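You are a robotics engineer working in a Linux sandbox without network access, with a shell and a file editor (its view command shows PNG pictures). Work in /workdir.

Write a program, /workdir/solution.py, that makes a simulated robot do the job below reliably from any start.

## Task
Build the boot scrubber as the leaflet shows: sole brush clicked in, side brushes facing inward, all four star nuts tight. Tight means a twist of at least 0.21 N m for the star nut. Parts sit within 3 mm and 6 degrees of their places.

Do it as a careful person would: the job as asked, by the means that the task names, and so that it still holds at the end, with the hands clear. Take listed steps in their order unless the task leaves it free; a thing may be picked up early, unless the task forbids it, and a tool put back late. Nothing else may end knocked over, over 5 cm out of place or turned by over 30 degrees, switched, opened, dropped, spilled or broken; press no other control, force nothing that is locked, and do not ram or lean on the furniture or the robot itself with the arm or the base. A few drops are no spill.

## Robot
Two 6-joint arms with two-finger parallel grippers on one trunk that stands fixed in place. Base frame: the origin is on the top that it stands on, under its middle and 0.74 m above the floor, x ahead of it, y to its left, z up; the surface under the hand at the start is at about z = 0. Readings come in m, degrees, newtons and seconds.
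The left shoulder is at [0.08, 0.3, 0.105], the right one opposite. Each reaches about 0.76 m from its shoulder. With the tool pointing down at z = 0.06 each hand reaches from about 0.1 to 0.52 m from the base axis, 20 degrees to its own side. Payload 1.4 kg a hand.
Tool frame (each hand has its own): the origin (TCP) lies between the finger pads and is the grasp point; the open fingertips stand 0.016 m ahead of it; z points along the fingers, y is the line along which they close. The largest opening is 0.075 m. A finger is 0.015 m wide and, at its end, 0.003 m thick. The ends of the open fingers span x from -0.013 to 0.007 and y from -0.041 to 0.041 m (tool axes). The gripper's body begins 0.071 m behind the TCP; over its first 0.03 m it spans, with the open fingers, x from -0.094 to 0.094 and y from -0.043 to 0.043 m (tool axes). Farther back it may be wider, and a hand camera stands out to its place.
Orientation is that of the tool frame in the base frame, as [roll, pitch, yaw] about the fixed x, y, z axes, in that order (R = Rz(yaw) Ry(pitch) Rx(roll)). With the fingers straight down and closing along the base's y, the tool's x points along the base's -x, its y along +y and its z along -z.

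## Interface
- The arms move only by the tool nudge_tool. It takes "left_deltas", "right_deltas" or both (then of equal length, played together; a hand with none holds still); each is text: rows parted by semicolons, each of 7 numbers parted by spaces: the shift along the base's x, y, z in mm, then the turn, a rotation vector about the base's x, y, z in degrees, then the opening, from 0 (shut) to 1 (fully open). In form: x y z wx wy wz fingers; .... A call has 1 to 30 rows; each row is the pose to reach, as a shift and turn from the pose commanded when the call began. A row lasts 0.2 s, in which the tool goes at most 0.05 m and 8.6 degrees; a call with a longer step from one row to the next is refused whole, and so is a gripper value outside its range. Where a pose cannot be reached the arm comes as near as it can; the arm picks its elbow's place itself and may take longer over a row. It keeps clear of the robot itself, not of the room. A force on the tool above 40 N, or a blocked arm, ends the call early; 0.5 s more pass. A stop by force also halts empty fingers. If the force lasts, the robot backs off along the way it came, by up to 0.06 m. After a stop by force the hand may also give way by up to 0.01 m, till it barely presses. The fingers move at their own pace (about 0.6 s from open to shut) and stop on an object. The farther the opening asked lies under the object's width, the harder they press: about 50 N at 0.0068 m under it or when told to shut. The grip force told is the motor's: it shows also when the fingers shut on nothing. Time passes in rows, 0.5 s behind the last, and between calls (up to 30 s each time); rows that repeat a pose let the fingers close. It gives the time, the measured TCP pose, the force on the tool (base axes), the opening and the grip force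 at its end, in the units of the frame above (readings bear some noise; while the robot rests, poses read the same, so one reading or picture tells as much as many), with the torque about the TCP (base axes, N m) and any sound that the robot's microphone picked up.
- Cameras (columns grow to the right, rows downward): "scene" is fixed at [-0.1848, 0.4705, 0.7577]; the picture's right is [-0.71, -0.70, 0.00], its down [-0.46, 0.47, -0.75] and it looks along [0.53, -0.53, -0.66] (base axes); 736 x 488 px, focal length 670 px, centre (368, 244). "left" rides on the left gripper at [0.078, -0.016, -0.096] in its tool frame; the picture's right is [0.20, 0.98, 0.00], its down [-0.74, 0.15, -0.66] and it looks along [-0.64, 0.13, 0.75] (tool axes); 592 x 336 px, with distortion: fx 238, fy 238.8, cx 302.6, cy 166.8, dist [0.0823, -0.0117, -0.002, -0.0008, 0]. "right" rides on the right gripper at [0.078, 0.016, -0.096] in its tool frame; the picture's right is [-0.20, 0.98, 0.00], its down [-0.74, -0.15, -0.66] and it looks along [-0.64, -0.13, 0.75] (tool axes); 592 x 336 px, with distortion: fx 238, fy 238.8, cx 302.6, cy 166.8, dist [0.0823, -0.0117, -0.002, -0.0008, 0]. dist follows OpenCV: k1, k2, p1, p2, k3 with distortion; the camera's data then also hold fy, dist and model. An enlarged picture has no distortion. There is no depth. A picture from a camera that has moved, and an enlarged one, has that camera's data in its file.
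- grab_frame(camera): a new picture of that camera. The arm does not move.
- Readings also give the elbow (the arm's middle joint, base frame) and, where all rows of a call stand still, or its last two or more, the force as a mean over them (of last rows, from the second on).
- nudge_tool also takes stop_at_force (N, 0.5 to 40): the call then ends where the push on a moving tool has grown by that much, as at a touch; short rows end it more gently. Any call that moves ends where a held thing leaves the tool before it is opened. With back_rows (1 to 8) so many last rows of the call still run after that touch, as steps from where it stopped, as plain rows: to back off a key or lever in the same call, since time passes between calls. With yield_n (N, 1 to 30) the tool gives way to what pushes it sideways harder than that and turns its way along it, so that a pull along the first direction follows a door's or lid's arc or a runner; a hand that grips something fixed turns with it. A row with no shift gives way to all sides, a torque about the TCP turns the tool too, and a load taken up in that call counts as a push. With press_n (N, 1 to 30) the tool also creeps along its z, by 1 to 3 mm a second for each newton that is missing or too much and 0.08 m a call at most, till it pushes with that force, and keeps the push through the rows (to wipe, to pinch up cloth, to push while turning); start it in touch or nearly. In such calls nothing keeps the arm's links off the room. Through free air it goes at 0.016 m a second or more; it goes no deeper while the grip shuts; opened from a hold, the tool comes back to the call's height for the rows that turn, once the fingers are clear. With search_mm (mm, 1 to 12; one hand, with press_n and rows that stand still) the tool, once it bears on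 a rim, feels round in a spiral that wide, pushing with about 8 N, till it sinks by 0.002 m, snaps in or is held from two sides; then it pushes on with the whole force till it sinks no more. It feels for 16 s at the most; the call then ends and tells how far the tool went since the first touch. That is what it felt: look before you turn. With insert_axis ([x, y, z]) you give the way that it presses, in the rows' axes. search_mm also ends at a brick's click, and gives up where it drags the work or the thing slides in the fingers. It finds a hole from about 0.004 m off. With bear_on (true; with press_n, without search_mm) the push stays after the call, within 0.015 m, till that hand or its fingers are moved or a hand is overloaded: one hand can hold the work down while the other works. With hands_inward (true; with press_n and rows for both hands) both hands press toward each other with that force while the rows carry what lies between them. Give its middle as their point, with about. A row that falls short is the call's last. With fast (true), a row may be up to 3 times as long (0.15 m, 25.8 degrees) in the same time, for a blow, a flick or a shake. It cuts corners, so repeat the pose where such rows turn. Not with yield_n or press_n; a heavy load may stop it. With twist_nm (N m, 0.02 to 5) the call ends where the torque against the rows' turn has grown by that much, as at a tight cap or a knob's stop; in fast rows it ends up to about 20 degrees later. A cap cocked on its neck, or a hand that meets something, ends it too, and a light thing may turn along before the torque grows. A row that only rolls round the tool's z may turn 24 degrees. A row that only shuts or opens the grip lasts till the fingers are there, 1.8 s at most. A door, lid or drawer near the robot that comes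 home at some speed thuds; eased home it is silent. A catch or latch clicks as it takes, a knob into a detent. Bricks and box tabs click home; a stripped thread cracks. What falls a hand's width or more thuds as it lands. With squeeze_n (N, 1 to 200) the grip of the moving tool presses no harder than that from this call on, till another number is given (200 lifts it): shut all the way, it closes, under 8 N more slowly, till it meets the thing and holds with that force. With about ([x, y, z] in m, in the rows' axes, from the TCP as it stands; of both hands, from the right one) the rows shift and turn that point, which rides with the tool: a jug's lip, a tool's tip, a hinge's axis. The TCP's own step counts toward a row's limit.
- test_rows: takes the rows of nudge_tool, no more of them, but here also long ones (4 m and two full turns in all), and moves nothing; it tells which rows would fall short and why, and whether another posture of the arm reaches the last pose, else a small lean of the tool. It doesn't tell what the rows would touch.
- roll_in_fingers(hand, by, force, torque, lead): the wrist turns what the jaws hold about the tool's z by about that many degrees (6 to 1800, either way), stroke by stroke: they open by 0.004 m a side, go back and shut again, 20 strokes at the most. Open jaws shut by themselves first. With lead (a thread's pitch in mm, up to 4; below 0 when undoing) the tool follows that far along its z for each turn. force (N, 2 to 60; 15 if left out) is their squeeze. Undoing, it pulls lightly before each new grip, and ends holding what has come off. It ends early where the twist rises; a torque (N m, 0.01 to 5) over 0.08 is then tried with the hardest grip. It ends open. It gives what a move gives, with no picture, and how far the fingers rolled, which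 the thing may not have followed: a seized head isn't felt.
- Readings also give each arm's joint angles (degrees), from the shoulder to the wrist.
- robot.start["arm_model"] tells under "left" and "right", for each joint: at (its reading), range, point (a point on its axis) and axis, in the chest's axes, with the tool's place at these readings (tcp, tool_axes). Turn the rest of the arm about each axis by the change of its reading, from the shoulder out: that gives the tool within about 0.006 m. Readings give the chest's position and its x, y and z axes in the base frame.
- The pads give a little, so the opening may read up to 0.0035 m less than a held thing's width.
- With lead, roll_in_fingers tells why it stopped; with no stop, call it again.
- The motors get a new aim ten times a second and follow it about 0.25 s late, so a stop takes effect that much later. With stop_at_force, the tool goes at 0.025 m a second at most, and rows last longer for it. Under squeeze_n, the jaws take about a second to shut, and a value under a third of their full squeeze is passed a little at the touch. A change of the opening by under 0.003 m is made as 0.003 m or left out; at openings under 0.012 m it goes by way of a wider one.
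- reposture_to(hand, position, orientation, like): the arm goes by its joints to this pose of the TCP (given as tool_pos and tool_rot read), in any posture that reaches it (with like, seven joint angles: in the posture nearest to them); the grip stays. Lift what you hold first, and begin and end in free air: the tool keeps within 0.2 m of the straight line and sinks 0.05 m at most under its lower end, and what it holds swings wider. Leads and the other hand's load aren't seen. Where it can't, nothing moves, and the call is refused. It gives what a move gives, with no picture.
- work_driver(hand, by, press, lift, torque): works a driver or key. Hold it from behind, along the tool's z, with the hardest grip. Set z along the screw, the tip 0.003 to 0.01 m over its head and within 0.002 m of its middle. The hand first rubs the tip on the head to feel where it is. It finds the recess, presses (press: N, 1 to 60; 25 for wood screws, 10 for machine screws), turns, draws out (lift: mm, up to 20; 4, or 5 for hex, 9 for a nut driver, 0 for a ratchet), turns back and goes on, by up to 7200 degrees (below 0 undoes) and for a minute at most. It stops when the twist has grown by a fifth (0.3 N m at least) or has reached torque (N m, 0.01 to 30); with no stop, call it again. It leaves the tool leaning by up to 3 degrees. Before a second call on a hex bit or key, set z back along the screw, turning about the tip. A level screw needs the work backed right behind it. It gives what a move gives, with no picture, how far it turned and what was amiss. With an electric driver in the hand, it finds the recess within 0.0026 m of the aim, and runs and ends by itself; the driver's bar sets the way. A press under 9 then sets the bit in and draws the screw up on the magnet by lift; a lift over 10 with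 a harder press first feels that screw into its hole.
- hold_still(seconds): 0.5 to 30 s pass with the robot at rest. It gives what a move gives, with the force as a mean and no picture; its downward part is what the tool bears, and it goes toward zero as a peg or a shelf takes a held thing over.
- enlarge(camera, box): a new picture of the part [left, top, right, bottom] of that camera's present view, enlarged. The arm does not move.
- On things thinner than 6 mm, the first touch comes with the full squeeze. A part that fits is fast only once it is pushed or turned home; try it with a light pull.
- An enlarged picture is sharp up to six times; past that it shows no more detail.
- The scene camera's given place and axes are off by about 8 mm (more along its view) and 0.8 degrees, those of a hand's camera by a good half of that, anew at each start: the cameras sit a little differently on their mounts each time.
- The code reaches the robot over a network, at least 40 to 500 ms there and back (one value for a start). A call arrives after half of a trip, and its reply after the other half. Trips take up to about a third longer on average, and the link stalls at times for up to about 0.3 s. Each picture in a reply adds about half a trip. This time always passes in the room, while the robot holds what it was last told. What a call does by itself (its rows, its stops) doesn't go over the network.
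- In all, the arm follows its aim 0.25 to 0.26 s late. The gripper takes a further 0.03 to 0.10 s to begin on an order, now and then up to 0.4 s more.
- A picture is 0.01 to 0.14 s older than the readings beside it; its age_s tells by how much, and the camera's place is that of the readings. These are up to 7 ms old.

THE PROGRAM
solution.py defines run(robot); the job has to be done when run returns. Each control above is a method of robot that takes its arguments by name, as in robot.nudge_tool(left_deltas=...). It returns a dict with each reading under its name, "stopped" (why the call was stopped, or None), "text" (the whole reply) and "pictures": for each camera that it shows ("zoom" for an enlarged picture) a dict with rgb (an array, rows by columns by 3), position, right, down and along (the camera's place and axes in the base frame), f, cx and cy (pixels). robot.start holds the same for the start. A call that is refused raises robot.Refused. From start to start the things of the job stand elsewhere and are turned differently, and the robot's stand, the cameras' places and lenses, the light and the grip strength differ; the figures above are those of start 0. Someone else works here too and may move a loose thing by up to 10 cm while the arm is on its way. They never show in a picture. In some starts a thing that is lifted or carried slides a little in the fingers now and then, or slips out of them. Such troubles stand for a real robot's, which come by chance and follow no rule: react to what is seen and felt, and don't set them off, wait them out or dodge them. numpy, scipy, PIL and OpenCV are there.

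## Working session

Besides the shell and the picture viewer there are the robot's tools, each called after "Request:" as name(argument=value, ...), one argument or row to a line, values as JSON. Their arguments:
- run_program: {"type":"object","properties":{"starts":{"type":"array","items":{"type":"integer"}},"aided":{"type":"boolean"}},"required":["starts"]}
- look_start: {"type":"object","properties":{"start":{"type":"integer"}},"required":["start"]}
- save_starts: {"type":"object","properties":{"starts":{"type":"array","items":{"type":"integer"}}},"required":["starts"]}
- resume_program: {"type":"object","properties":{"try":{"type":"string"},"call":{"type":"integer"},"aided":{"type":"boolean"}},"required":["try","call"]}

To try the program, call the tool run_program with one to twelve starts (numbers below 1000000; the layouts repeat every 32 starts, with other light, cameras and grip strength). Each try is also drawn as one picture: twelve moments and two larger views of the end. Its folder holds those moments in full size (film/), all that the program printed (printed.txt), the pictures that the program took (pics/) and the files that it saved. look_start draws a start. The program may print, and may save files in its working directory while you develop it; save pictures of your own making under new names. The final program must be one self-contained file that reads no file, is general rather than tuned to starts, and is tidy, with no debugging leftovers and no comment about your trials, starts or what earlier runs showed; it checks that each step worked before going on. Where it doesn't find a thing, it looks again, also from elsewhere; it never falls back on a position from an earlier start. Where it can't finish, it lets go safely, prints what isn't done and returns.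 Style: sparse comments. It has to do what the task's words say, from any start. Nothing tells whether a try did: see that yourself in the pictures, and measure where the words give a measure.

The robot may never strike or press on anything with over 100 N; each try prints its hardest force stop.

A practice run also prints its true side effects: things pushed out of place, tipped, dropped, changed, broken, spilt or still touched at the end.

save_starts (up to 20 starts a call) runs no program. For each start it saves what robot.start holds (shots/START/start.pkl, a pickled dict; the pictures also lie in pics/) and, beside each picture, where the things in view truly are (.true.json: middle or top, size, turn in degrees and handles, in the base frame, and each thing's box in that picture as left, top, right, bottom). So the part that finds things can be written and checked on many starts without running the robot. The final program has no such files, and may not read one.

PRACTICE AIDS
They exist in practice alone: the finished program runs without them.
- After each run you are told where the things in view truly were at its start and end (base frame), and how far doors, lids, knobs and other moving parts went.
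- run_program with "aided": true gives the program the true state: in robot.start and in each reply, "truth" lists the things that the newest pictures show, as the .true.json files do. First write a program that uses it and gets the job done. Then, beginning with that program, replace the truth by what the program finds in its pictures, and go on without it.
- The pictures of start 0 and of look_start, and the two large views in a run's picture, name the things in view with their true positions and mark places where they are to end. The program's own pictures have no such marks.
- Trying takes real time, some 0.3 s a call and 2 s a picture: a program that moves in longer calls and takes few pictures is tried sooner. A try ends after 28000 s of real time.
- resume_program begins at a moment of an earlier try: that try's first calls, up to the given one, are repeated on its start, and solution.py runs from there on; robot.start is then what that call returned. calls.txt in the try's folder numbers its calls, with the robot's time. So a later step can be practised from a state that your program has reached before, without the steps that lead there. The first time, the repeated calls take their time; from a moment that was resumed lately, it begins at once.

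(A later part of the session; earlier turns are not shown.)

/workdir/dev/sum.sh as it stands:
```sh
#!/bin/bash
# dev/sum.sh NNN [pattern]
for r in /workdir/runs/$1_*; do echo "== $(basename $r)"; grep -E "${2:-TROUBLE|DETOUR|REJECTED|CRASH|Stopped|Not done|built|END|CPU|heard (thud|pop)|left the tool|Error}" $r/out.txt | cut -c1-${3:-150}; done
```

```bash
cd /workdir; cut -c1-170 runs/029_start137/out.txt | head -70
```

```text
4|815 STEP fetch cpu 1
4|815 STEP survey_again ()
27|858 cover cpu 0.9
40|886 cover cpu 1.0
40|886 ADOPT sleeve 1 0.49(336,122,@1) 0.47(330,107,@1) 0.37(476,372,@0) 0.37(478,130,@0) 0.35(484,-57,@1) 0.35(268,-549,@1)
49|930 EXAMINE sleeve 0.82 [292.5  168.72  22.51] tilt 92 cpu 1.4
49|930 ADOPT sleeve 0.49 0.82(292,169,@92)
49|930 PLAN sleeve [292.5  168.72  22.51] tilt 90 seat 0 left cost 6.2 lean 36 skew 2 open 42 cpu 8.2
51|948   grip left at [292.23 212.21  87.53] err [0.27 0.3  4.01] dq [-0.26 -0.05 -1.    0.97  0.5  -0.43] F [ 0.9 -0.1  1.8] M [0.03, 0.02, 0.02] w 41.8
53|948  thing sleeve sup 0.80 125 x [ 0.67 -1.14  0.27 -0.34 -0.43  0.06]
54|951   grip left at [292.13 212.21  87.35] err [0.17 0.3  3.83] dq [-0.26  0.04 -1.03  1.04  0.49 -0.36] F [-0.2 -0.2  1.1] M [0.02, 0.04, 0.01] w 41.8
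55|955   settle left at [293.42 202.78  73.59] err [ 0.25 -0.1   1.79] dq [ 0.09  0.22 -0.58  0.64 -0.16  0.02] F [ 0.9  0.1 -0.3] M [0.01, 0.05, 0.04] w 41.8
56|955  thing sleeve sup 0.78 127 x [ 0.48  0.22  0.2  -0.15 -0.32  0.1 ]
57|959   glide left at [292.9  176.03  37.96] err [ 0.13 -0.72  2.54] dq [ 0.01 -0.01 -0.57  0.68 -0.24 -0.11] F [0. 0. 1.] M [-0.02, 0.0, -0.02] w 41.8
58|960   grip left at [292.91 175.64  37.94] err [ 0.14 -1.11  2.52] dq [-0.08 -0.06 -0.51  0.55 -0.23 -0.17] F [ 0.5  1.2 -0.1] M [-0.06, 0.04, 0.02] w 15.5
59|963   glide left at [294.43 176.21  67.37] err [ 0.41 -0.39  1.98] dq [ 0.1   0.07 -0.47  0.46 -0.25 -0.07] F [ 0.7  0.4 -0.7] M [0.01, 0.02, 0.03] w 15.5
60|963  held sup 0.70 86 views 1 x [-0.89  0.46  2.05 -0.06  0.11 -0.04] cpu 0.5
60|963 STEP deliver cpu 40
61|970    ! heard thud
61|970    ! stopped stopped in row 21 (left hand): the held thing left the tool; the commanded pose is now the measured one
61|970   get_clear left 0
66|981 TROUBLE stopped in row 21 (left hand): the held thing left the tool; the commanded pose is now the measured one
67|982   grip left at [238.69 192.   280.19] err [ 0.  -0.  -0.1] dq [ 0.   -0.01  0.03 -0.02  0.    0.  ] F [-0.1  0.3  1.6] M [-0.01, 0.05, -0.01] w 0.0
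68|983   grip left at [238.9  191.04 280.55] err [ 0.21 -0.96  0.27] dq [-0.41  0.06 -0.03 -0.13  0.23 -0.6 ] F [-0.6  1.3  0.8] M [-0.03, 0.0, -0.05] w 13.9
68|983   get_clear left 1
69|986   glide left at [217.41 212.9  301.01] err [ 2.68 -0.28 -3.3 ] dq [-1.06  0.05  0.78 -1.15  0.97 -1.37] F [ 0.  -0.7 -1.6] M [0.01, -0.05, 0.03] w 13.9
70|986  frame scene sup 0.68 1127 x [-0.01 -0.14  0.03 -0.03  0.    0.05] sd [0.12 0.13 0.45] 
70|986 STEP survey_again (array([0.25, 0.18, 0.27]),)
90|1023 cover cpu 0.7
100|1050 cover cpu 0.7
100|1050 ADOPT sleeve 1 0.53(348,144,@1) 0.47(477,376,@1) 0.45(334,139,@0) 0.45(486,63,@0) 0.41(494,381,@1) 0.38(473,132,@0)
109|1086 EXAMINE sleeve 0.72 [285.69 269.06   6.21] tilt 90 cpu 1.3
109|1086 ADOPT sleeve 0.49 0.72(286,269,@90)
109|1086 STEP fetch cpu 64
109|1086 PLAN sleeve [285.69 269.06   6.21] tilt 90 seat 0 left cost 2.3 lean -30 skew 0 open 42 cpu 0.6
112|1097   grip left at [278.23 301.8   63.29] err [-0.74 -1.26 -2.94] dq [-0.71  1.07 -0.38  0.29  0.71 -0.07] F [-0.4 -0.3  0.5] M [0.03, 0.03, -0.02] w 41.8
114|1097  thing sleeve sup 0.74 88 x [ 0.12 -0.02  0.95  0.14 -0.24  0.03]
115|1100   grip left at [278.23 301.8   63.29] err [-0.74 -1.26 -2.94] dq [-0.71  1.07 -0.38  0.29  0.71 -0.07] F [-0.1  0.5 -0.4] M [0.03, 0.01, -0.05] w 41.8
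117|1107   settle left at [279.26 296.69  53.25] err [-0.91  0.08 -0.05] dq [ 0.05 -0.22  0.13  0.1   0.19 -0.18] F [ 0.3 -1.  -0.3] M [-0.05, -0.02, 0.0] w 41.8
118|1107  thing sleeve sup 0.76 88 x [ 0.2   0.22  0.77  0.3  -0.07  0.02]
119|1111   glide left at [283.49 275.9   15.24] err [-1.15  0.55  1.03] dq [-0.22 -0.56 -0.19  0.7   0.79 -0.38] F [-0.7  0.5  2. ] M [0.07, 0.01, 0.03] w 41.8
120|1113   grip left at [284.43 275.6   15.32] err [-0.21  0.24  1.11] dq [-0.13 -0.37 -0.16  0.44  0.36 -0.35] F [-0.1 -0.3  1.4] M [0.08, 0.06, -0.02] w 15.8
121|1116   glide left at [284.97 275.94  44.06] err [ 0.33  0.58 -0.15] dq [-0.1  -0.35  0.09 -0.2   0.36 -0.42] F [ 0.5 -0.5 -0.7] M [0.04, 0.0, 0.0] w 15.8
122|1116  held sup 0.68 41 views 1 x [ 0.13  2.15 -1.54  0.23 -0.02 -0.01] cpu 0.4
122|1116 STEP deliver cpu 65
125|1127  held sup 0.67 82 views 2 x [ 0.56  3.27 -1.61  2.48 -0.05 -0.02] cpu 0.4
126|1127  frame left sup 0.67 205 x [ 0.6  -1.18 -0.07 -0.13 -0.08 -0.08] sd [0.49 0.37 0.4 ] 
130|1142   settle left at [223.02 222.28 154.72] err [0.05 0.14 1.17] dq [ 0.21 -0.06 -0.16  0.27 -0.16  0.26] F [-0.9 -0.8 -0.5] M [0.02, -0.04, 0.01] w 15.8
131|1142  frame left sup 0.69 402 x [-0.41  0.5  -0.01  0.01 -0.01  0.09] sd [0.35 0.23 0.24] 
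132|1142  held sup 0.75 124 views 3 x [ 0.57  3.16 -1.68  2.5  -0.04 -0.02] cpu 0.4
133|1147   settle left at [223.25 222.42 154.36] err [0.   0.11 0.75] dq [ 0.31  0.12 -0.09  0.44 -0.28  0.69] F [-0.7 -0.9 -0.8] M [-0.02, -0.01, -0.01] w 15.8
134|1147  frame left sup 0.67 401 x [-0.41  0.53 -0.02  0.02 -0.    0.1 ] sd [0.34 0.23 0.24] 
135|1147  held sup 0.75 124 views 3 x [ 0.57  3.2  -1.68  2.53 -0.04 -0.02] cpu 0.4
136|1152   glide left at [223.21 221.8  133.78] err [-0.02 -0.56  2.17] dq [ 0.06 -0.34 -0.19  0.21 -0.31  0.  ] F [ 1.1  0.9 -0.7] M [0.01, 0.03, -0.03] w 15.8
137|1156   glide left at [223.62 221.48  95.75] err [ 0.39 -0.89  1.64] dq [ 0.04  0.07 -0.18  0.17 -0.48 -0.12] F [-0.6 -0.1  1.2] M [-0.03, 0.03, -0.01] w 15.8
138|1159   glide left at [223.41 221.19  57.93] err [ 0.18 -1.17  1.32] dq [-0.04 -0.21  0.03 -0.01 -0.5  -0.15] F [-0.8  0.5 -0.8] M [-0.02, -0.03, 0.01] w 15.8
139|1160   grip left at [223.84 221.95  56.68] err [ 0.61 -0.41  0.07] dq [ 0.23  0.3   0.09 -0.1  -0.5   0.35] F [-0.1 -0.6  0.6] M [-0.01, 0.0, 0.02] w 29.8
140|1163   glide left at [215.69 250.93  74.75] err [-0.15 -0.12 -0.5 ] dq [ 0.1   0.28  0.08  0.08 -0.07  0.42] F [-0.7 -0.7 -0.5] M [-0.04, 0.0, 0.05] w 29.8
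141|1163  frame left sup 0.44 710 x [-0.39  0.52  0.12 -0.01 -0.02  0.05] sd [0.45 0.3  0.26] 
141|1163  thing sleeve sup 0.74 117 x [ 0.52  0.12  0.21 -0.11 -0.4   0.  ]
141|1163    seat 0 off [ 0.23 -0.36  0.21]
141|1163 MISFIT sleeve 0.5
142|1165   grip left at [215.72 250.96  74.8 ] err [-0.05 -0.03 -0.41] dq [ 0.14  0.2   0.1   0.04 -0.1   0.36] F [ 0.5 -0.4 -0.5] M [-0.02, -0.05, 0.02] w 29.8
143|1166   grip left at [215.43 250.67  74.93] err [-0.34 -0.32 -0.28] dq [ 0.11  0.3   0.06  0.14 -0.14  0.15] F [-0.3  0.3 -0.7] M [0.0, 0.01, -0.02] w 43.7
145|1174   grip right at [ 112.68 -557.76  211.96] err [ 2.7  -4.78  0.09] dq [ 0.08  0.71 -0.52 -0.58  0.63 -0.48] F [ 0.3  0.1 -0.1] M [0.02, 0.0, 0.01] w 30.7
146|1175   grip right at [ 112.48 -557.76  211.95] err [ 2.51 -4.78  0.09] dq [ 0.05  0.7  -0.51 -0.58  0.6  -0.42] F [ 0.5 -0.7  1. ] M [0.01, 0.0, 0.04] w 44.6
146|1175 END ['2 side brush not in place', '4 nut not in place', '4 nut not tight']
146|1175 CPU 68 s, 253 MB
```

```bash
cd /workdir && dev/sum.sh 028 "TROUBLE|built|Not done|CPU" 130
```

```text
== 028_start130
723|1668 The boot scrubber is built.
723|1668 CPU 122 s, 311 MB
== 028_start133
244|519 TROUBLE left hand out of reach, approached as far as the arm can
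257|546 TROUBLE left hand out of reach, approached as far as the arm can
732|1803 The boot scrubber is built.
732|1803 CPU 128 s, 302 MB
== 028_start137
250|604 TROUBLE stopped in row 4 (left hand): the held thing left the tool; the commanded pose is now the measured one
415|960 TROUBLE no sleeve was to be found
484|1108 TROUBLE no sleeve was to be found
551|1252 TROUBLE no sleeve was to be found
619|1402 TROUBLE no sleeve was to be found
687|1553 TROUBLE no sleeve was to be found
687|1553 CPU 172 s, 312 MB
== 028_start138
107|237 TROUBLE stopped in row 9 (left hand): the held thing left the tool; the commanded pose is now the measured one
205|426 TROUBLE the sole brush doesn't click in
408|834 TROUBLE stopped in row 7 (left hand): the held thing left the tool; the commanded pose is now the measured one
457|933 TROUBLE the side brush lies otherwise than it seemed
469|957 TROUBLE the side brush isn't where it was
514|1047 TROUBLE the side brush lies otherwise than it seemed
535|1088 TROUBLE stopped in row 5 (left hand): the held thing left the tool; the commanded pose is now the measured one
633|1294 TROUBLE the side brush isn't where it was
701|1452 TROUBLE the side brush doesn't go in
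714|1476 TROUBLE the side brush doesn't go in
937|2026 TROUBLE stopped in row 13 (right hand): the held thing left the tool; the commanded pose is now the measured one
1218|2719 The boot scrubber is built.
1218|2719 CPU 256 s, 319 MB
== 028_start145
722|1921 The boot scrubber is built.
722|1921 CPU 127 s, 309 MB
== 028_start146
94|218 TROUBLE the sole brush isn't where it was
707|1725 The boot scrubber is built.
707|1725 CPU 132 s, 309 MB
== 028_start148
758|1692 The boot scrubber is built.
758|1692 CPU 119 s, 313 MB
== 028_start149
774|1950 The boot scrubber is built.
774|1950 CPU 220 s, 312 MB
== 028_start150
83|208 TROUBLE the sole brush isn't where it was
743|1997 The boot scrubber is built.
743|1997 CPU 135 s, 302 MB
== 028_start153
731|1679 The boot scrubber is built.
731|1679 CPU 113 s, 312 MB
== 028_start154
289|688 TROUBLE the side brush doesn't go in
772|1960 The boot scrubber is built.
772|1960 CPU 114 s, 310 MB
== 028_start158
511|1105 TROUBLE the nut isn't where it was
750|1681 The boot scrubber is built.
750|1681 CPU 134 s, 310 MB
```

```bash
cd /workdir && show(){ awk -F'|' -v a=$2 -v b=$3 '$1>=a && $1<=b' runs/$1/out.txt | sed -E 's/ dq \[[^]]*\]//; s/ M \[[^]]*\]//; s/ +/ /g' | cut -c1-170; }; show 028_start138 165 245; echo; show 028_start154 268 315
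```

```text
165|355 frame left sup 0.77 248 x [ 0.58 -0.37 -0.06 -0.01 -0.05 -0.02] sd [0.22 0.26 0.3 ] 
168|365 settle left at [314.22 55.1 60.11] err [ 0.07 0.23 -0.74] F [-1.9 1.6 -1.7] w 53.2
169|365 frame left sup 0.78 184 x [-1.87 -0.88 -0.09 -0.08 0.17 0.07] sd [0.17 0.16 0.16] 
170|365 held sup 0.65 225 views 3 x [-0.25 0.55 -9.62 -1.85 -0.01 -0.17] cpu 0.6
171|369 settle left at [314.08 55.69 59.79] err [-0.15 -0.18 -0.67] F [-1. 0.7 -2.3] w 53.2
172|369 frame left sup 0.70 205 x [ 0.32 -0.47 0.02 -0.01 -0.01 -0.1 ] sd [0.17 0.16 0.16] 
173|369 held sup 0.65 224 views 3 x [-0.26 0.56 -9.62 -1.84 -0.02 -0.17] cpu 0.5
174|373 glide left at [314.26 54.8 50.49] err [ 0.36 -0.02 9.96] F [ 4. -1.3 7.4] w 53.2
175|378 wiggle left at [314.43 55.29 50.45] err [ 0.53 0.46 11.92] F [1.6 0.2 4.1] w 53.2
176|379 push 10 left at [314.74 56.1 49.32] err [0.83 1.27 4.8 ] F [0.2 0.3 9.6] w 53.2
177|381 push 14 left at [314.58 55.93 48.63] err [0.67 1.1 4.1 ] F [-1.2 -0.2 13.2] w 53.2
178|383 push 18 left at [314.79 55.95 47.88] err [0.89 1.13 3.36] F [ 0.1 -0.4 15.1] w 53.2
179|384 push 21 left at [315.56 56.54 47.49] err [1.65 1.71 2.96] F [ 0.4 -1. 18.2] w 53.2
180|386 push 0 left at [314.47 55.24 50.98] err [0.57 0.41 6.45] F [-0.7 -0.4 -1.2] w 53.2
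181|387 grip left at [314.45 54.41 50.65] err [ 0.55 -0.41 6.12] F [ 0.5 -0.3 -0.1] w 67.2
182|389 glide left at [315.14 53.92 79.51] err [ 0.19 -0.75 0. ] F [ 1.1 -1.7 0.4] w 67.2
183|389 frame left sup 0.72 226 x [ 0.31 0.12 -0.01 0.03 -0.02 0.07] sd [0.18 0.16 0.18] 
183|389 thing sole brush sup 0.50 97 x [ 0.14 0.27 6.35 0.28 -0.13 -0.41]
183|389 seat 0 off [-0.09 -0.16 6.35]
183|389 MISFIT sole brush 6.4
183|389 STEP recheck cpu 77
192|400 thing sole brush sup 0.66 77 x [ 1.7 -0.53 6.42 -0.17 -0.27 0.11]
192|400 seat 0 off [-1.59 0.46 6.41]
192|400 MISFIT sole brush 6.6
192|400 thing sole brush sup 0.62 144 x [ 1.75 -0.18 3.34 0.32 0.25 0.53]
192|400 seat 0 off [-1.86 0.3 3.34]
192|400 MISFIT sole brush 3.8
192|400 thing sole brush sup 0.45 118 x [ 1.1 -0.4 4.48 -0.19 -0.26 0.49]
192|400 seat 0 off [-0.99 0.32 4.48]
192|400 MISFIT sole brush 4.6
192|400 STEP press_home cpu 78
194|405 grip left at [335.27 55.25 102.55] err [0.53 0.25 0.75] F [ 0. 0.3 -0.5] w 0.0
195|409 settle left at [335.81 55.13 95.94] err [ 1.07 0.13 -0.86] F [-1. 1. -0.5] w 0.0
196|411 glide left at [335.45 54.23 80.09] err [ 0.71 -0.77 3.29] F [ 1.3 -0.8 1.2] w 0.0
197|413 push 8 left at [334.56 53.94 78.36] err [-0.18 -1.07 1.56] F [-0.7 0.5 9.8] w 0.0
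198|414 push 14 left at [333.58 53.64 77.28] err [-1.16 -1.36 0.48] F [ 1.4 -1.6 13.8] w 0.0
199|416 push 19 left at [333.38 53.84 76.29] err [-1.36 -1.16 -0.51] F [-0.6 -0.7 19.1] w 0.0
200|417 push 24 left at [331.79 55.34 74.07] err [-2.95 0.33 -2.73] F [ 0.2 -0.3 22.3] w 0.0
201|419 push 28 left at [332.1 55.44 70.84] err [-2.64 0.43 -5.97] F [-0.1 -0.4 25.7] w 0.0
202|421 push 32 left at [330.84 55.04 69.13] err [-3.9 0.04 -7.67] F [-0.5 -1.2 28.6] w 0.0
203|423 push 0 left at [335.68 54.12 80.23] err [ 0.94 -0.88 3.43] F [0.3 0. 2.9] w 0.0
204|425 glide left at [334.42 56.03 101.06] err [-0.32 1.02 -0.74] F [-1.3 2.3 -1.8] w 0.0
205|426 grip left at [334.91 55.83 101.34] err [ 0.17 0.82 -0.46] F [-0.3 0.6 0.1] w 74.8
205|426 TROUBLE the sole brush doesn't click in
206|427 grip left at [334.91 55.83 101.34] err [ 0.17 0.82 -0.46] F [ 0.1 0.2 -0.3] w 74.8
207|428 grip left at [334.91 55.83 101.34] err [ 0.17 0.82 -0.46] F [-0.3 0.3 0.3] w 74.8
208|428 frame scene sup 0.80 728 x [-0.08 0.02 0.02 0.01 -0.01 -0.09] sd [0.21 0.19 0.37] 
208|428 STEP fetch cpu 79
208|428 PLAN sole brush [334.74 55.01 39.3 ] tilt 0 seat 0 right cost 1.6 lean 20 skew 0 open 75 cpu 0.1
212|444 grip right at [271.61 51.85 89.37] err [ 1.89 -2.71 6.21] F [0.9 0.6 0.9] w 75.0
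213|444 thing sole brush sup 0.59 71 x [ 0.78 -2.49 0.4 0.02 -0.01 0.1 ]
216|454 settle right at [301.52 54.38 77.18] err [ 0.68 -1.11 -0.84] F [-0.1 -0.3 1. ] w 75.0
217|454 thing sole brush sup 0.52 62 x [-0.46 0.62 0.85 0.04 0. -0.15]
218|458 glide right at [317. 56.3 40.88] err [1.37 1.1 4.3 ] F [-2.3 -2. 0.4] w 75.0
219|460 grip right at [317.11 55.69 40.17] err [1.48 0.48 3.59] F [-0.8 0.3 2.8] w 54.6
220|462 glide right at [316.57 54.54 62.88] err [ 0.94 -0.66 -3.71] F [-0.5 0.2 -3.2] w 54.3
221|462 held sup 0.46 70 views 1 x [ 0.02 -0.3 1.66 -0.22 -0.01 0.01] cpu 0.5
221|462 STEP deliver cpu 80
223|465 held sup 0.47 140 views 2 x [-0.01 -0.28 1.49 -0.14 -0.01 0. ] cpu 0.5
224|465 frame right sup 0.77 211 x [ 0.23 0.61 0.29 0.04 0.03 -0.05] sd [0.25 0.3 0.33] 
226|471 settle right at [315.78 54.89 55.06] err [0.76 0.02 1.58] F [-0.8 0.7 -0.4] w 54.3
227|471 frame right sup 0.82 153 x [ 1.12 0.66 0.17 0.07 0.03 -0.13] sd [0.16 0.16 0.16] 
228|471 held sup 0.48 140 views 2 x [ 0.05 -0.06 1.59 -0.08 -0.02 -0. ] cpu 0.5
230|479 settle right at [316.81 54.06 53.71] err [ 0.91 -0.18 0.24] F [-1.8 -2.4 -2.4] w 54.3
231|479 frame right sup 0.81 152 x [ 1.18 0.68 -0.46 0. -0.1 -0.12] sd [0.16 0.16 0.16] 
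232|479 held sup 0.47 139 views 2 x [ 0.08 0.03 1.62 -0.04 -0.02 -0.01] cpu 0.5
233|483 settle right at [316.37 54.05 52.31] err [ 0.42 0.27 -0.66] F [ 0.2 0.9 -1. ] w 54.3
234|483 frame right sup 0.81 161 x [ 0.74 0.74 -0.06 0.05 -0.06 -0.08] sd [0.15 0.15 0.16] 
235|483 held sup 0.48 139 views 2 x [ 0.09 0.09 1.58 0.03 -0.02 -0.01] cpu 0.5
236|487 settle right at [315.86 54.24 51.19] err [-0.19 0.25 -2.09] F [-0.6 -1. -1.7] w 54.3
237|487 frame right sup 0.79 160 x [-0.41 -0.67 -0.09 -0.01 0.01 0.06] sd [0.16 0.15 0.15] 
238|487 held sup 0.48 139 views 2 x [ 0.09 0.05 1.61 -0. -0.02 -0.01] cpu 0.5
239|491 glide right at [316.08 55.6 39.33] err [1.22 0.7 6.08] F [-0.3 -0.1 -0.2] w 54.3
240|496 wiggle right at [316.17 55.5 39.35] err [1.32 0.61 8.1 ] F [ 0.4 -0.9 0.2] w 54.3
241|497 push 10 right at [315.78 55. 38.38] err [0.93 0.1 1.14] F [-0.9 -0.5 4.1] w 54.3
242|499 push 14 right at [315.19 53.59 36.94] err [ 0.34 -1.31 -0.31] F [-1.4 -1.2 7.5] w 54.3
243|500 push 18 right at [315.1 53.38 36.44] err [ 0.25 -1.52 -0.81] F [-0.3 -0.3 12.4] w 54.3
244|502 push 21 right at [315. 53.48 35.92] err [ 0.15 -1.42 -1.33] F [ 0.3 0. 15.7] w 54.3
245|504 push 0 right at [316.67 54.81 40.13] err [ 1.82 -0.09 2.88] F [-1.2 -1. -1.9] w 54.3

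270|642 grip left at [155.12 -84.07 82. ] err [-0.68 -0.65 7.14] F [ 0.3 -0.2 0.9] w 74.9
271|642 thing side brush sup 0.94 191 x [-0.5 0.62 0.75 -0.07 0.03 0.06]
272|647 settle left at [180.92 -94.01 69.38] err [-0.47 0.72 -0.68] F [ 0.5 -1.4 -0.7] w 74.9
273|647 thing side brush sup 0.93 160 x [-0.71 0.5 0.28 -0.08 0.01 -0.07]
274|651 glide left at [ 194.63 -102.52 31.02] err [-0.19 -1.39 2.96] F [ 0. -1. 0.8] w 74.9
275|652 grip left at [ 194.73 -102.02 30.81] err [-0.09 -0.89 2.75] F [-0.2 0.5 0.6] w 51.4
276|655 glide left at [ 194.21 -100.45 54.71] err [-0.6 0.68 -3.36] F [ 0.8 -0.7 -1.8] w 51.4
277|655 held sup 0.91 131 views 1 x [ 0.33 -1.26 -0.47 -0.15 0.03 -0.17] cpu 0.5
277|655 STEP deliver cpu 81
279|661 held sup 0.90 262 views 2 x [ 0.31 -1.36 -0.49 -0.19 0.04 -0.17] cpu 0.5
280|661 frame left sup 0.76 97 x [ 0.29 0.04 -0.05 -0. -0.02 -0.02] sd [0.33 0.45 0.27] 
282|668 settle left at [190.38 141. 158.82] err [-0.61 -0.09 0.75] F [ 0.4 -0.4 -0.8] w 51.4
283|668 frame left sup 0.65 96 x [ 0.36 -0.41 -0.23 -0.04 -0.06 0.05] sd [0.37 0.41 0.25] 
284|668 held sup 0.92 395 views 3 x [ 0.28 -1.4 -0.49 -0.21 0.06 -0.17] cpu 0.6
285|673 glide left at [190.58 141. 137.07] err [-0.22 -0.4 1.13] F [ 1.9 -0.2 -0.7] w 51.4
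286|676 glide left at [190.83 141.1 110.75] err [ 0.04 -0.3 0.81] F [ 0.7 -0.8 -0.1] w 51.4
287|678 glide left at [191.52 142.16 90.26] err [0.72 0.76 6.32] F [ 0.7 -0.5 5.6] w 51.4
288|683 wiggle left at [190.72 141. 90.52] err [-0.07 -0.41 6.58] F [-0.8 1.1 3.7] w 51.4
289|688 wiggle left at [191.28 140.14 90.51] err [ 0.48 -1.26 6.56] F [-0.3 -1.4 4.9] w 51.4
289|688 TROUBLE the side brush doesn't go in
290|689 grip left at [191.39 140.25 90.51] err [ 0.59 -1.15 6.56] F [ 0.8 -0.8 3.2] w 51.4
290|689 get_clear left 1
291|692 glide left at [190.95 142. 151.58] err [0.16 0.6 0.08] F [-1.1 1. -2.4] w 51.4
292|692 frame scene sup 0.76 836 x [ 0.19 -0.68 0.27 -0.01 0.02 -0.24] sd [0.4 0.97 0.72] 
292|692 STEP deliver cpu 83
294|695 held sup 0.89 136 views 1 x [ 0.25 -1. -7.38 -0.25 0.03 -0.03] cpu 0.6
295|695 frame left sup 0.70 121 x [-0.1 -0.17 -0.05 -0.02 -0.01 0.04] sd [0.29 0.45 0.26] 
299|708 settle left at [191.06 141.72 164.29] err [ 0.14 0.31 -0.67] F [-0.9 -0.3 -1.1] w 51.4
300|708 frame left sup 0.67 102 x [-0.18 -0.01 0.09 0.01 0.02 0.02] sd [0.33 0.4 0.24] 
301|708 held sup 0.93 273 views 2 x [ 0.25 -1.08 -7.44 -0.27 0.04 -0.04] cpu 0.6
302|713 glide left at [190.71 141.08 143.55] err [-0.35 -0.37 0.47] F [ 0.6 -0.4 -1.2] w 51.4
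303|716 glide left at [190.37 141.59 116.9 ] err [-0.68 0.14 -0.17] F [ 0.4 -0.8 -0.4] w 51.4
304|719 glide left at [191.36 140.9 90.6 ] err [ 0.3 -0.55 -0.48] F [ 0.7 -0.2 -0.4] w 51.4
305|720 grip left at [191.02 140.66 90.68] err [-0.03 -0.79 -0.4 ] F [0.3 0.4 0.5] w 65.5
306|722 glide left at [195.17 154.17 123.24] err [ 2.52 0.82 -0.71] F [ 1.4 -0.9 0.4] w 65.5
307|722 frame left sup 0.79 205 x [-0.32 -0.66 -0.15 -0.04 -0.02 0.11] sd [0.17 0.36 0.21] 
307|722 thing side brush sup 0.87 142 x [ 0.86 0.15 -0.38 -0.01 0.16 0.15]
307|722 seat 1 off [-0.92 -0.15 -0.38]
307|722 MISFIT side brush 1.0
307|722 STEP fetch cpu 85
307|722 PLAN side brush [260.94 554.56 22. ] tilt 0 seat 0 left cost 1.4 lean 30 skew 0 open 75 cpu 0.0
309|729 grip left at [211.03 546.12 67.71] err [0.73 1.67 1.18] F [ 0. -0.4 0. ] w 74.5
310|729 thing side brush sup 0.83 218 x [-1.38 -0.41 0.45 0.25 0.09 -0.24]
313|741 settle left at [237.2 550.49 65.46] err [-0.9 -0.98 -1.03] F [-0.4 0.5 0.7] w 74.5
314|741 thing side brush sup 0.73 186 x [-0.15 -0.89 0.14 0.18 -0. 0.18]
315|745 glide left at [259.8 554.91 29.61] err [ 0.59 -0.84 1.95] F [-0.5 -0.7 0.3] w 74.5
```

```bash
cd /workdir && cat src/h_plan.py
```

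```text
# ---------------------------------------------------------------- planning

HOVER = 0.06
ABOVE = 0.012
SKEW = {"scraper bar": 0.45}
Way = namedtuple("Way", "cost arm turn grip opening skew", defaults=[0, np.eye(4)])


def width_in(kind, grip):
    return np.ptp(SHAPES[kind].corners @ grip[:3, 1])


def hover(kind, G):
    return G @ pose(None, [0 if kind in ROUND else 0.025, 0, -HOVER])


def lifted(G, skew):
    return shifted(G, G[:3, :3] @ skew[:3, :3] @ G[2, :3] * 0.03)


def by_edges(kind, grip):
    return kind == "scraper bar" and width_in(kind, grip) > 0.03


def round_grips(thing):
    """Tool poses on a small part that lies in any way, each with a cost."""
    middle = apply(thing.T, [0, 0, 0.0115]) if thing.kind == "nut" else thing.middle()
    floor, out = apply(thing.T, thing.shape.corners)[:, 2].min(), []
    for axis in [S[:3, 0] for S in turns(36)] + [UP, -UP]:
        y, width = thing.T[:3, :3] @ axis, np.ptp(thing.shape.corners @ axis)
        for lean in range(-45, 51, 5) if abs(y[2]) < 0.2 else ():
            z = rot(y * lean * DEG) @ unit(y * y[2] - UP)
            R = np.c_[np.cross(y, z), y, z]
            room = middle[2] - floor - 0.002 - 0.005 * abs(R[2, 0]) - (width / 2 + 0.007) * abs(y[2])
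            past = min(room / -z[2], 0.0145)
            if past > 0.0035:
                out.append((inv(thing.T) @ pose(R, middle + z * (past - 0.0145)), abs(lean) / 25 + 6 * abs(y[2])))
    return out


def long_grips(thing):
    """Tool poses on a long part that lies in any way, each with a cost."""
    out = []
    for R in faces(thing.kind):
        if (R @ longest(thing.kind))[0] and R[2] @ thing.T[2, :3] > 0.4:
            T = resting(thing.kind, R, np.zeros(3))
            body = apply(T, thing.shape.hulls[0])[:, 2] * 1000
            tips = max(body.mean() - 14.5, min(3, body.max() - 5))
            for along in (0, 15, -15, 30, -30):
                out += [(inv(T) @ G, cost + 1 + abs(along) / 20) for G, cost in grips(0, range(-40, 61, 10), 10, tips, along)]
    return out


class Planner(Survey):
    def loose(self, kind):
        return [t for t in self.all_of(kind) if t.seat is None]

    def free_seats(self, kind):
        taken = [t.seat for t in self.all_of(kind)]
        return [k for k in range(len(SEATS[kind])) if k not in taken]

    def rate(self, arm, poses, opening, skip=(), more=()):
        """The cost of passing through these tool poses, by joint margins and clearance."""
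        qs, room = [], 0.012
        for T in poses:
            qs.append(self.cal.joints(arm.hand, T))
            if margin(qs[-1]) < 1.5:
                return np.inf
        for q in qs:
            room = self.clearance(arm, q, opening, False, skip, more, room)
            if room < 0.001:
                return np.inf
        return 8 / min(map(margin, qs)) + 0.004 / room

    def rate_pick(self, arm, thing, grip, skew=np.eye(4)):
        """The cost of taking a part with this grip, and the opening for it."""
        G, best = thing.T @ grip @ skew, (np.inf, 0)
        if margin(self.cal.joints(arm.hand, lifted(G, skew))) < 1:
            return best
        poses, width = (G, backed(G, 0.02), backed(G, 0.045), hover(thing.kind, G)), width_in(thing.kind, grip)
        for k, extra in enumerate((0.024, 0.016, 0.01)):
            opening = min(width + extra, OPEN)
            best = min(best, (self.rate(arm, poses, opening, more=[thing]) + 0.7 * k + self.misgiving(arm, G), opening))
            if best[0] < 2:
                break
        pinches = best[0] < np.inf and self.clearance(arm, arm.joints(G), width, False, [thing], within=0.002) < -0.001
        return (np.inf, 0) if pinches else best

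    def misgiving(self, arm, G):
        """An extra cost for tool poses like those at which something went wrong."""
        return sum(4 * np.exp(-(d / 0.03) ** 2 - (a / 0.35) ** 2) for d, a in (apart(G, T) for hand, T in self.mishaps if hand == arm.hand))

    def ways_to_pick(self, thing):
        """The ways to take a part as it lies, cheapest first."""
        kind, ways = thing.kind, []
        likes = [S for S in LIKES[kind] if (thing.T @ S)[2, 2] > (0.95 if kind in ROUND else 0.5)]
        if likes:
            ways = self.ways_among(thing, GRIPS[kind], likes)
        if not ways or abs(thing.T[2, 2]) < 0.95:
            ways += self.ways_among(thing, round_grips(thing) if kind in ROUND else long_grips(thing), [np.eye(4)])
        return sorted(ways, key=lambda way: way.cost)

    def ways_among(self, thing, grips, likes):
        ways = []
        for arm in self.arms.values():
            for grip, cost in grips:
                more, opening, S = best_of(((*self.rate_pick(arm, thing, S @ grip), S) for S in likes), min)
                if more < np.inf:
                    ways.append(Way(cost + more, arm, S, grip, opening))
        if grips and sum(way.cost < 6 for way in ways) < 3:
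            ways += self.odd_ways(thing, [(S @ grip, cost) for S in likes for grip, cost in grips])
        return ways

    def odd_ways(self, thing, grips):
        """Variations of the usual grips for a part that is far off or hemmed in. With a skew, the part turns to meet the pads."""
        ways, draw = [], self.rng.uniform
        for k in range(4000):
            arm, (grip, cost) = self.arms[HANDS[k % 2]], grips[self.rng.integers(len(grips))]
            G = thing.T @ pose(rz(draw(-0.25, 0.25) * (thing.kind in ROUND))) @ grip
            lengthwise, slack = unit(np.cross(G[:3, 1], UP)), 0.1 if by_edges(thing.kind, grip) else 1
            shallow, along = draw(0, 0.007) * slack, draw(-0.012, 0.012) * (thing.kind in LONG)
            tilt = draw(-1, 1) * SKEW.get(thing.kind, 0.2) * slack
            grip, skew = inv(thing.T) @ shifted(backed(G, shallow), lengthwise * along), pose(rot(lengthwise @ G[:3, :3] * tilt))
            more, opening = self.rate_pick(arm, thing, grip, skew)
            if more < np.inf:
                ways.append(Way(cost + more + 1 + 300 * shallow + 60 * abs(along) + 12 * abs(tilt), arm, np.eye(4), grip, opening, skew))
            if len(ways) == 60:
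                break
        return sorted(ways, key=lambda way: way.cost)[:15]

    def rate_seat(self, arm, thing, grip, place, lift):
        G, entry = self.frame.T @ place @ grip, ENTRY[thing.kind]
        low = shifted(G, UP * lift)
        poses = shifted(G, UP * (entry + ABOVE)), low, shifted(G, UP * (entry + lift) / 2), backed(low, 0.03)
        cost = self.rate(arm, poses, min(width_in(thing.kind, grip) + 0.01, OPEN), [thing])
        return cost + (self.misgiving(arm, G) + 100 * lift if cost < np.inf else 0)

    def best_place(self, arm, thing, grip, seat):
        """(cost, the part's pose on the frame, how high over that it is let go) for a part held this way."""
        kind, best = thing.kind, (np.inf, None, 0)
        for place in [SEATS[kind][seat] @ S for S in LIKES[kind] if (S @ grip)[2, 2] < 0.3]:
            for lift in LIFTS.get(kind, [0]):
                cost = self.rate_seat(arm, thing, grip, place, lift) if 100 * lift < best[0] else np.inf
                if cost < best[0]:
                    best = cost, place, lift
        return best

    def direct_ways(self, thing, seats, known):
        """For each seat the cheapest (cost, way) that brings a part there in one go."""
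        best = {seat: (np.inf, None) for seat in seats}
        for way in self.ways_to_pick(thing):
            for seat in seats:
                if way.cost + 0.5 < best[seat][0]:
                    key = way.arm.hand, way.grip.tobytes(), seat
                    if key not in known:
                        known[key] = self.best_place(way.arm, thing, way.grip, seat)[0]
                    best[seat] = best_of([best[seat], (way.cost + known[key], way)], min)
        return best

    def next_move(self, kind):
        """Shares the loose parts out among the free seats; gives the easiest (part, seat, way or None)."""
        things, seats, known = self.loose(kind), self.free_seats(kind), {}
        ways = [self.direct_ways(thing, seats, known) for thing in things]
        shares = [list(zip(range(len(things)), order)) for order in permutations(seats, len(things))]
        share = min(shares, key=lambda share: sum(min(ways[k][seat][0], 50) for k, seat in share))
        in_the_way = [footprint(self.frame, thing.middle(), 0.02) for thing in things]
        k, seat = min(share, key=lambda pair: (not in_the_way[pair[0]], ways[pair[0]][pair[1]][0]))
        return things[k], seat, ways[k][seat][1]

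    def stations(self, kind, sides):
        """A part on bare table, lying on one of these sides, at places for putting it down on its way; the handiest first."""
        P = level(0, 12).reshape(-1, 3)
        reach = np.sort([np.linalg.norm(P[:, :2] - BASE[h][:2], axis=1) for h in HANDS], 0)
        handy = np.abs(reach[0] - 0.33) + 0.4 * np.maximum(reach[1] - 0.42, 0) + self.rng.uniform(0, 0.06, len(P))
        poses = [resting(kind, rz(yaw) @ R, at) for at in P[np.argsort(handy)[:250]] for R in sides
                 for yaw in self.rng.uniform(0, 2 * np.pi, 1 if kind in ROUND else 3) if at[0] > 0.12]
        return (Thing(kind, T) for T in poses if self.room(kind, T) > 0.028)

    def plan_detour(self, thing, seat, ways):
        """A way of holding a part, and a pose on the table from which it can be brought to its seat (if one is given)."""
        known, onward, kind, sides = {}, {}, thing.kind, [np.eye(3)]
        if kind in ROUND and not any((thing.T @ S)[2, 2] > 0.95 for S in LIKES[kind]):
            sides.append(ry(np.pi / 2))
        if kind in LONG and seat is None and all((S @ ways[0].grip)[2, 2] > -0.5 for S in LIKES[kind]):
            sides = [min(faces(kind), key=lambda R: R[2] @ ways[0].grip[:3, 2])]
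        self.things.remove(thing)
        best = np.inf, None, None
        for station in islice(self.stations(kind, sides), 150):
            for way in ways:
                grips = [S @ way.grip for S in LIKES[kind] if (station.T @ S @ way.grip)[2, 2] < -0.5]
                cost, grip = best_of([(np.inf, None), *((self.rate_pick(way.arm, station, grip)[0], grip) for grip in grips)], min)
                if cost + way.cost + 1 < best[0]:
                    if station not in onward:
                        onward[station] = 0 if seat is None else self.direct_ways(station, [seat], known)[seat][0]
                    total = cost + way.cost + onward[station]
                    if total < best[0]:
                        best = total, way, station.T @ grip @ inv(way.grip)
            if len(onward) > (6 if best[1] else 40):
                break
        self.things.append(thing)
        return best[1:]

    def second_holds(self, giver, thing, grip, seat):
        """The ways in which the other hand can take hold of a long part beside this grip, cheapest first."""
        kind, taker, ways = thing.kind, self.other(giver), []
        wide, lengthwise = giver.hand_balls(min(width_in(kind, grip) + 0.024, OPEN)), unit(longest(kind))
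        giving = np.vstack([placed(backed(grip, d), wide) for d in (0, 0.035, 0.07)])
        for usual, cost in GRIPS[kind]:
            opening = min(width_in(kind, usual) + 0.024, OPEN)
            taking = np.vstack([placed(T, taker.hand_balls(opening)) for T in (np.eye(4), pose(None, -UP * 0.03), hover(kind, np.eye(4)))])
            for off in (-0.04, -0.02, 0, 0.02, 0.04):
                hold = shifted(usual, lengthwise * (off - lengthwise @ usual[:3, 3]))
                onward = min(self.best_place(taker, thing, hold, seat)[0], 8)
                for S in LIKES[kind]:
                    gap = ball_gap(giving, placed(S @ hold, taking))
                    if gap > 0.005:
                        ways.append(Way(cost + onward + WEIGHT[kind] * 30 * abs(off) + 0.02 / gap, taker, S, hold, opening))
        return sorted(ways, key=lambda way: way.cost)[:40]

    def plan_handover(self, giver, thing, grip, seat):
        """The joints at which a hand holds out a long part with this grip, and the other hand's way of taking it."""
        ways, best, draw = self.second_holds(giver, thing, grip, seat), (np.inf, None, None), self.rng.uniform
        self.things.remove(thing)
        for _ in range(1500 * bool(ways)):
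            G = pose(tool_down(-giver.side * draw(0, 2), draw(0, 1.7)) @ rz(draw(-np.pi, np.pi)), draw([0.2, -0.15, 0.09], [0.5, 0.15, 0.24]))
            q, part = self.cal.joints(giver.hand, G), Thing(thing.kind, G @ inv(grip))
            if margin(q) < 5 or apply(part.T, part.shape.corners)[:, 2].min() < 0.04 or self.room(part.kind, part.T) < 0.028:
                continue
            own = self.rate(giver, [G, backed(G, 0.07)], OPEN) + 15 * G[2, 3] + self.misgiving(giver, G)
            for way in ways:
                H = part.T @ way.turn @ way.grip
                if own + way.cost + 0.5 < best[0] and margin(self.cal.joints(way.arm.hand, H)) > 5:
                    cost = own + way.cost + self.rate_pick(way.arm, part, way.turn @ way.grip)[0]
                    A, B = giver.balls(q, OPEN, False), way.arm.balls(way.arm.joints(H), OPEN, False)
                    if cost < best[0] and min(ball_gap(A[-9:], B), ball_gap(A, B[-9:])) > 0.05:
                        best = cost, q, way
        self.things.append(thing)
        return best[1:]

    def roundabout(self, thing, seat):
        """A way to take a part that can't be brought to its seat in one go."""
        ways = self.ways_to_pick(thing)
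        way = self.plan_detour(thing, seat, ways)[0] if ways else None
        if way is None and thing.kind in LONG:
            costs = [way.cost + min([99] + [w.cost for w in self.second_holds(way.arm, thing, way.grip, seat)]) for way in ways[:16]]
            way = next((ways[k] for k in np.argsort(costs)[:6] if self.plan_handover(ways[k].arm, thing, ways[k].grip, seat)[1]), None)
        return way or next(iter(ways), None)

    def plan_strokes(self, seat):
        """The arm and its tool poses on a nut for the longest clockwise stroke."""
        best = -np.inf, None, None
        for arm in self.arms.values():
            for grip, cost in GRIPS["nut"]:
                poses = [SEATS["nut"][seat] @ S @ grip for S in turns(48)[::-1]]
                costs = [self.rate(arm, [self.frame.T @ G, shifted(self.frame.T @ G, UP * 0.02)], 0.046, self.all_of("nut")) for G in poses]
                for first in range(48):
                    count = next((n for n in range(30) if costs[(first + n) % 48] > 3.5), 30)
                    run = (poses + poses)[first:first + count]
                    worth = count - 3 * cost - (2 * self.misgiving(arm, self.frame.T @ run[0]) if run else 0)
                    if count > 5 and worth > best[0] and self.rate(arm, [backed(shifted(self.frame.T @ run[0], UP * 0.008), 0.045)], 0.046) < np.inf:
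                        best = worth, arm, run
        return best[1:]
```

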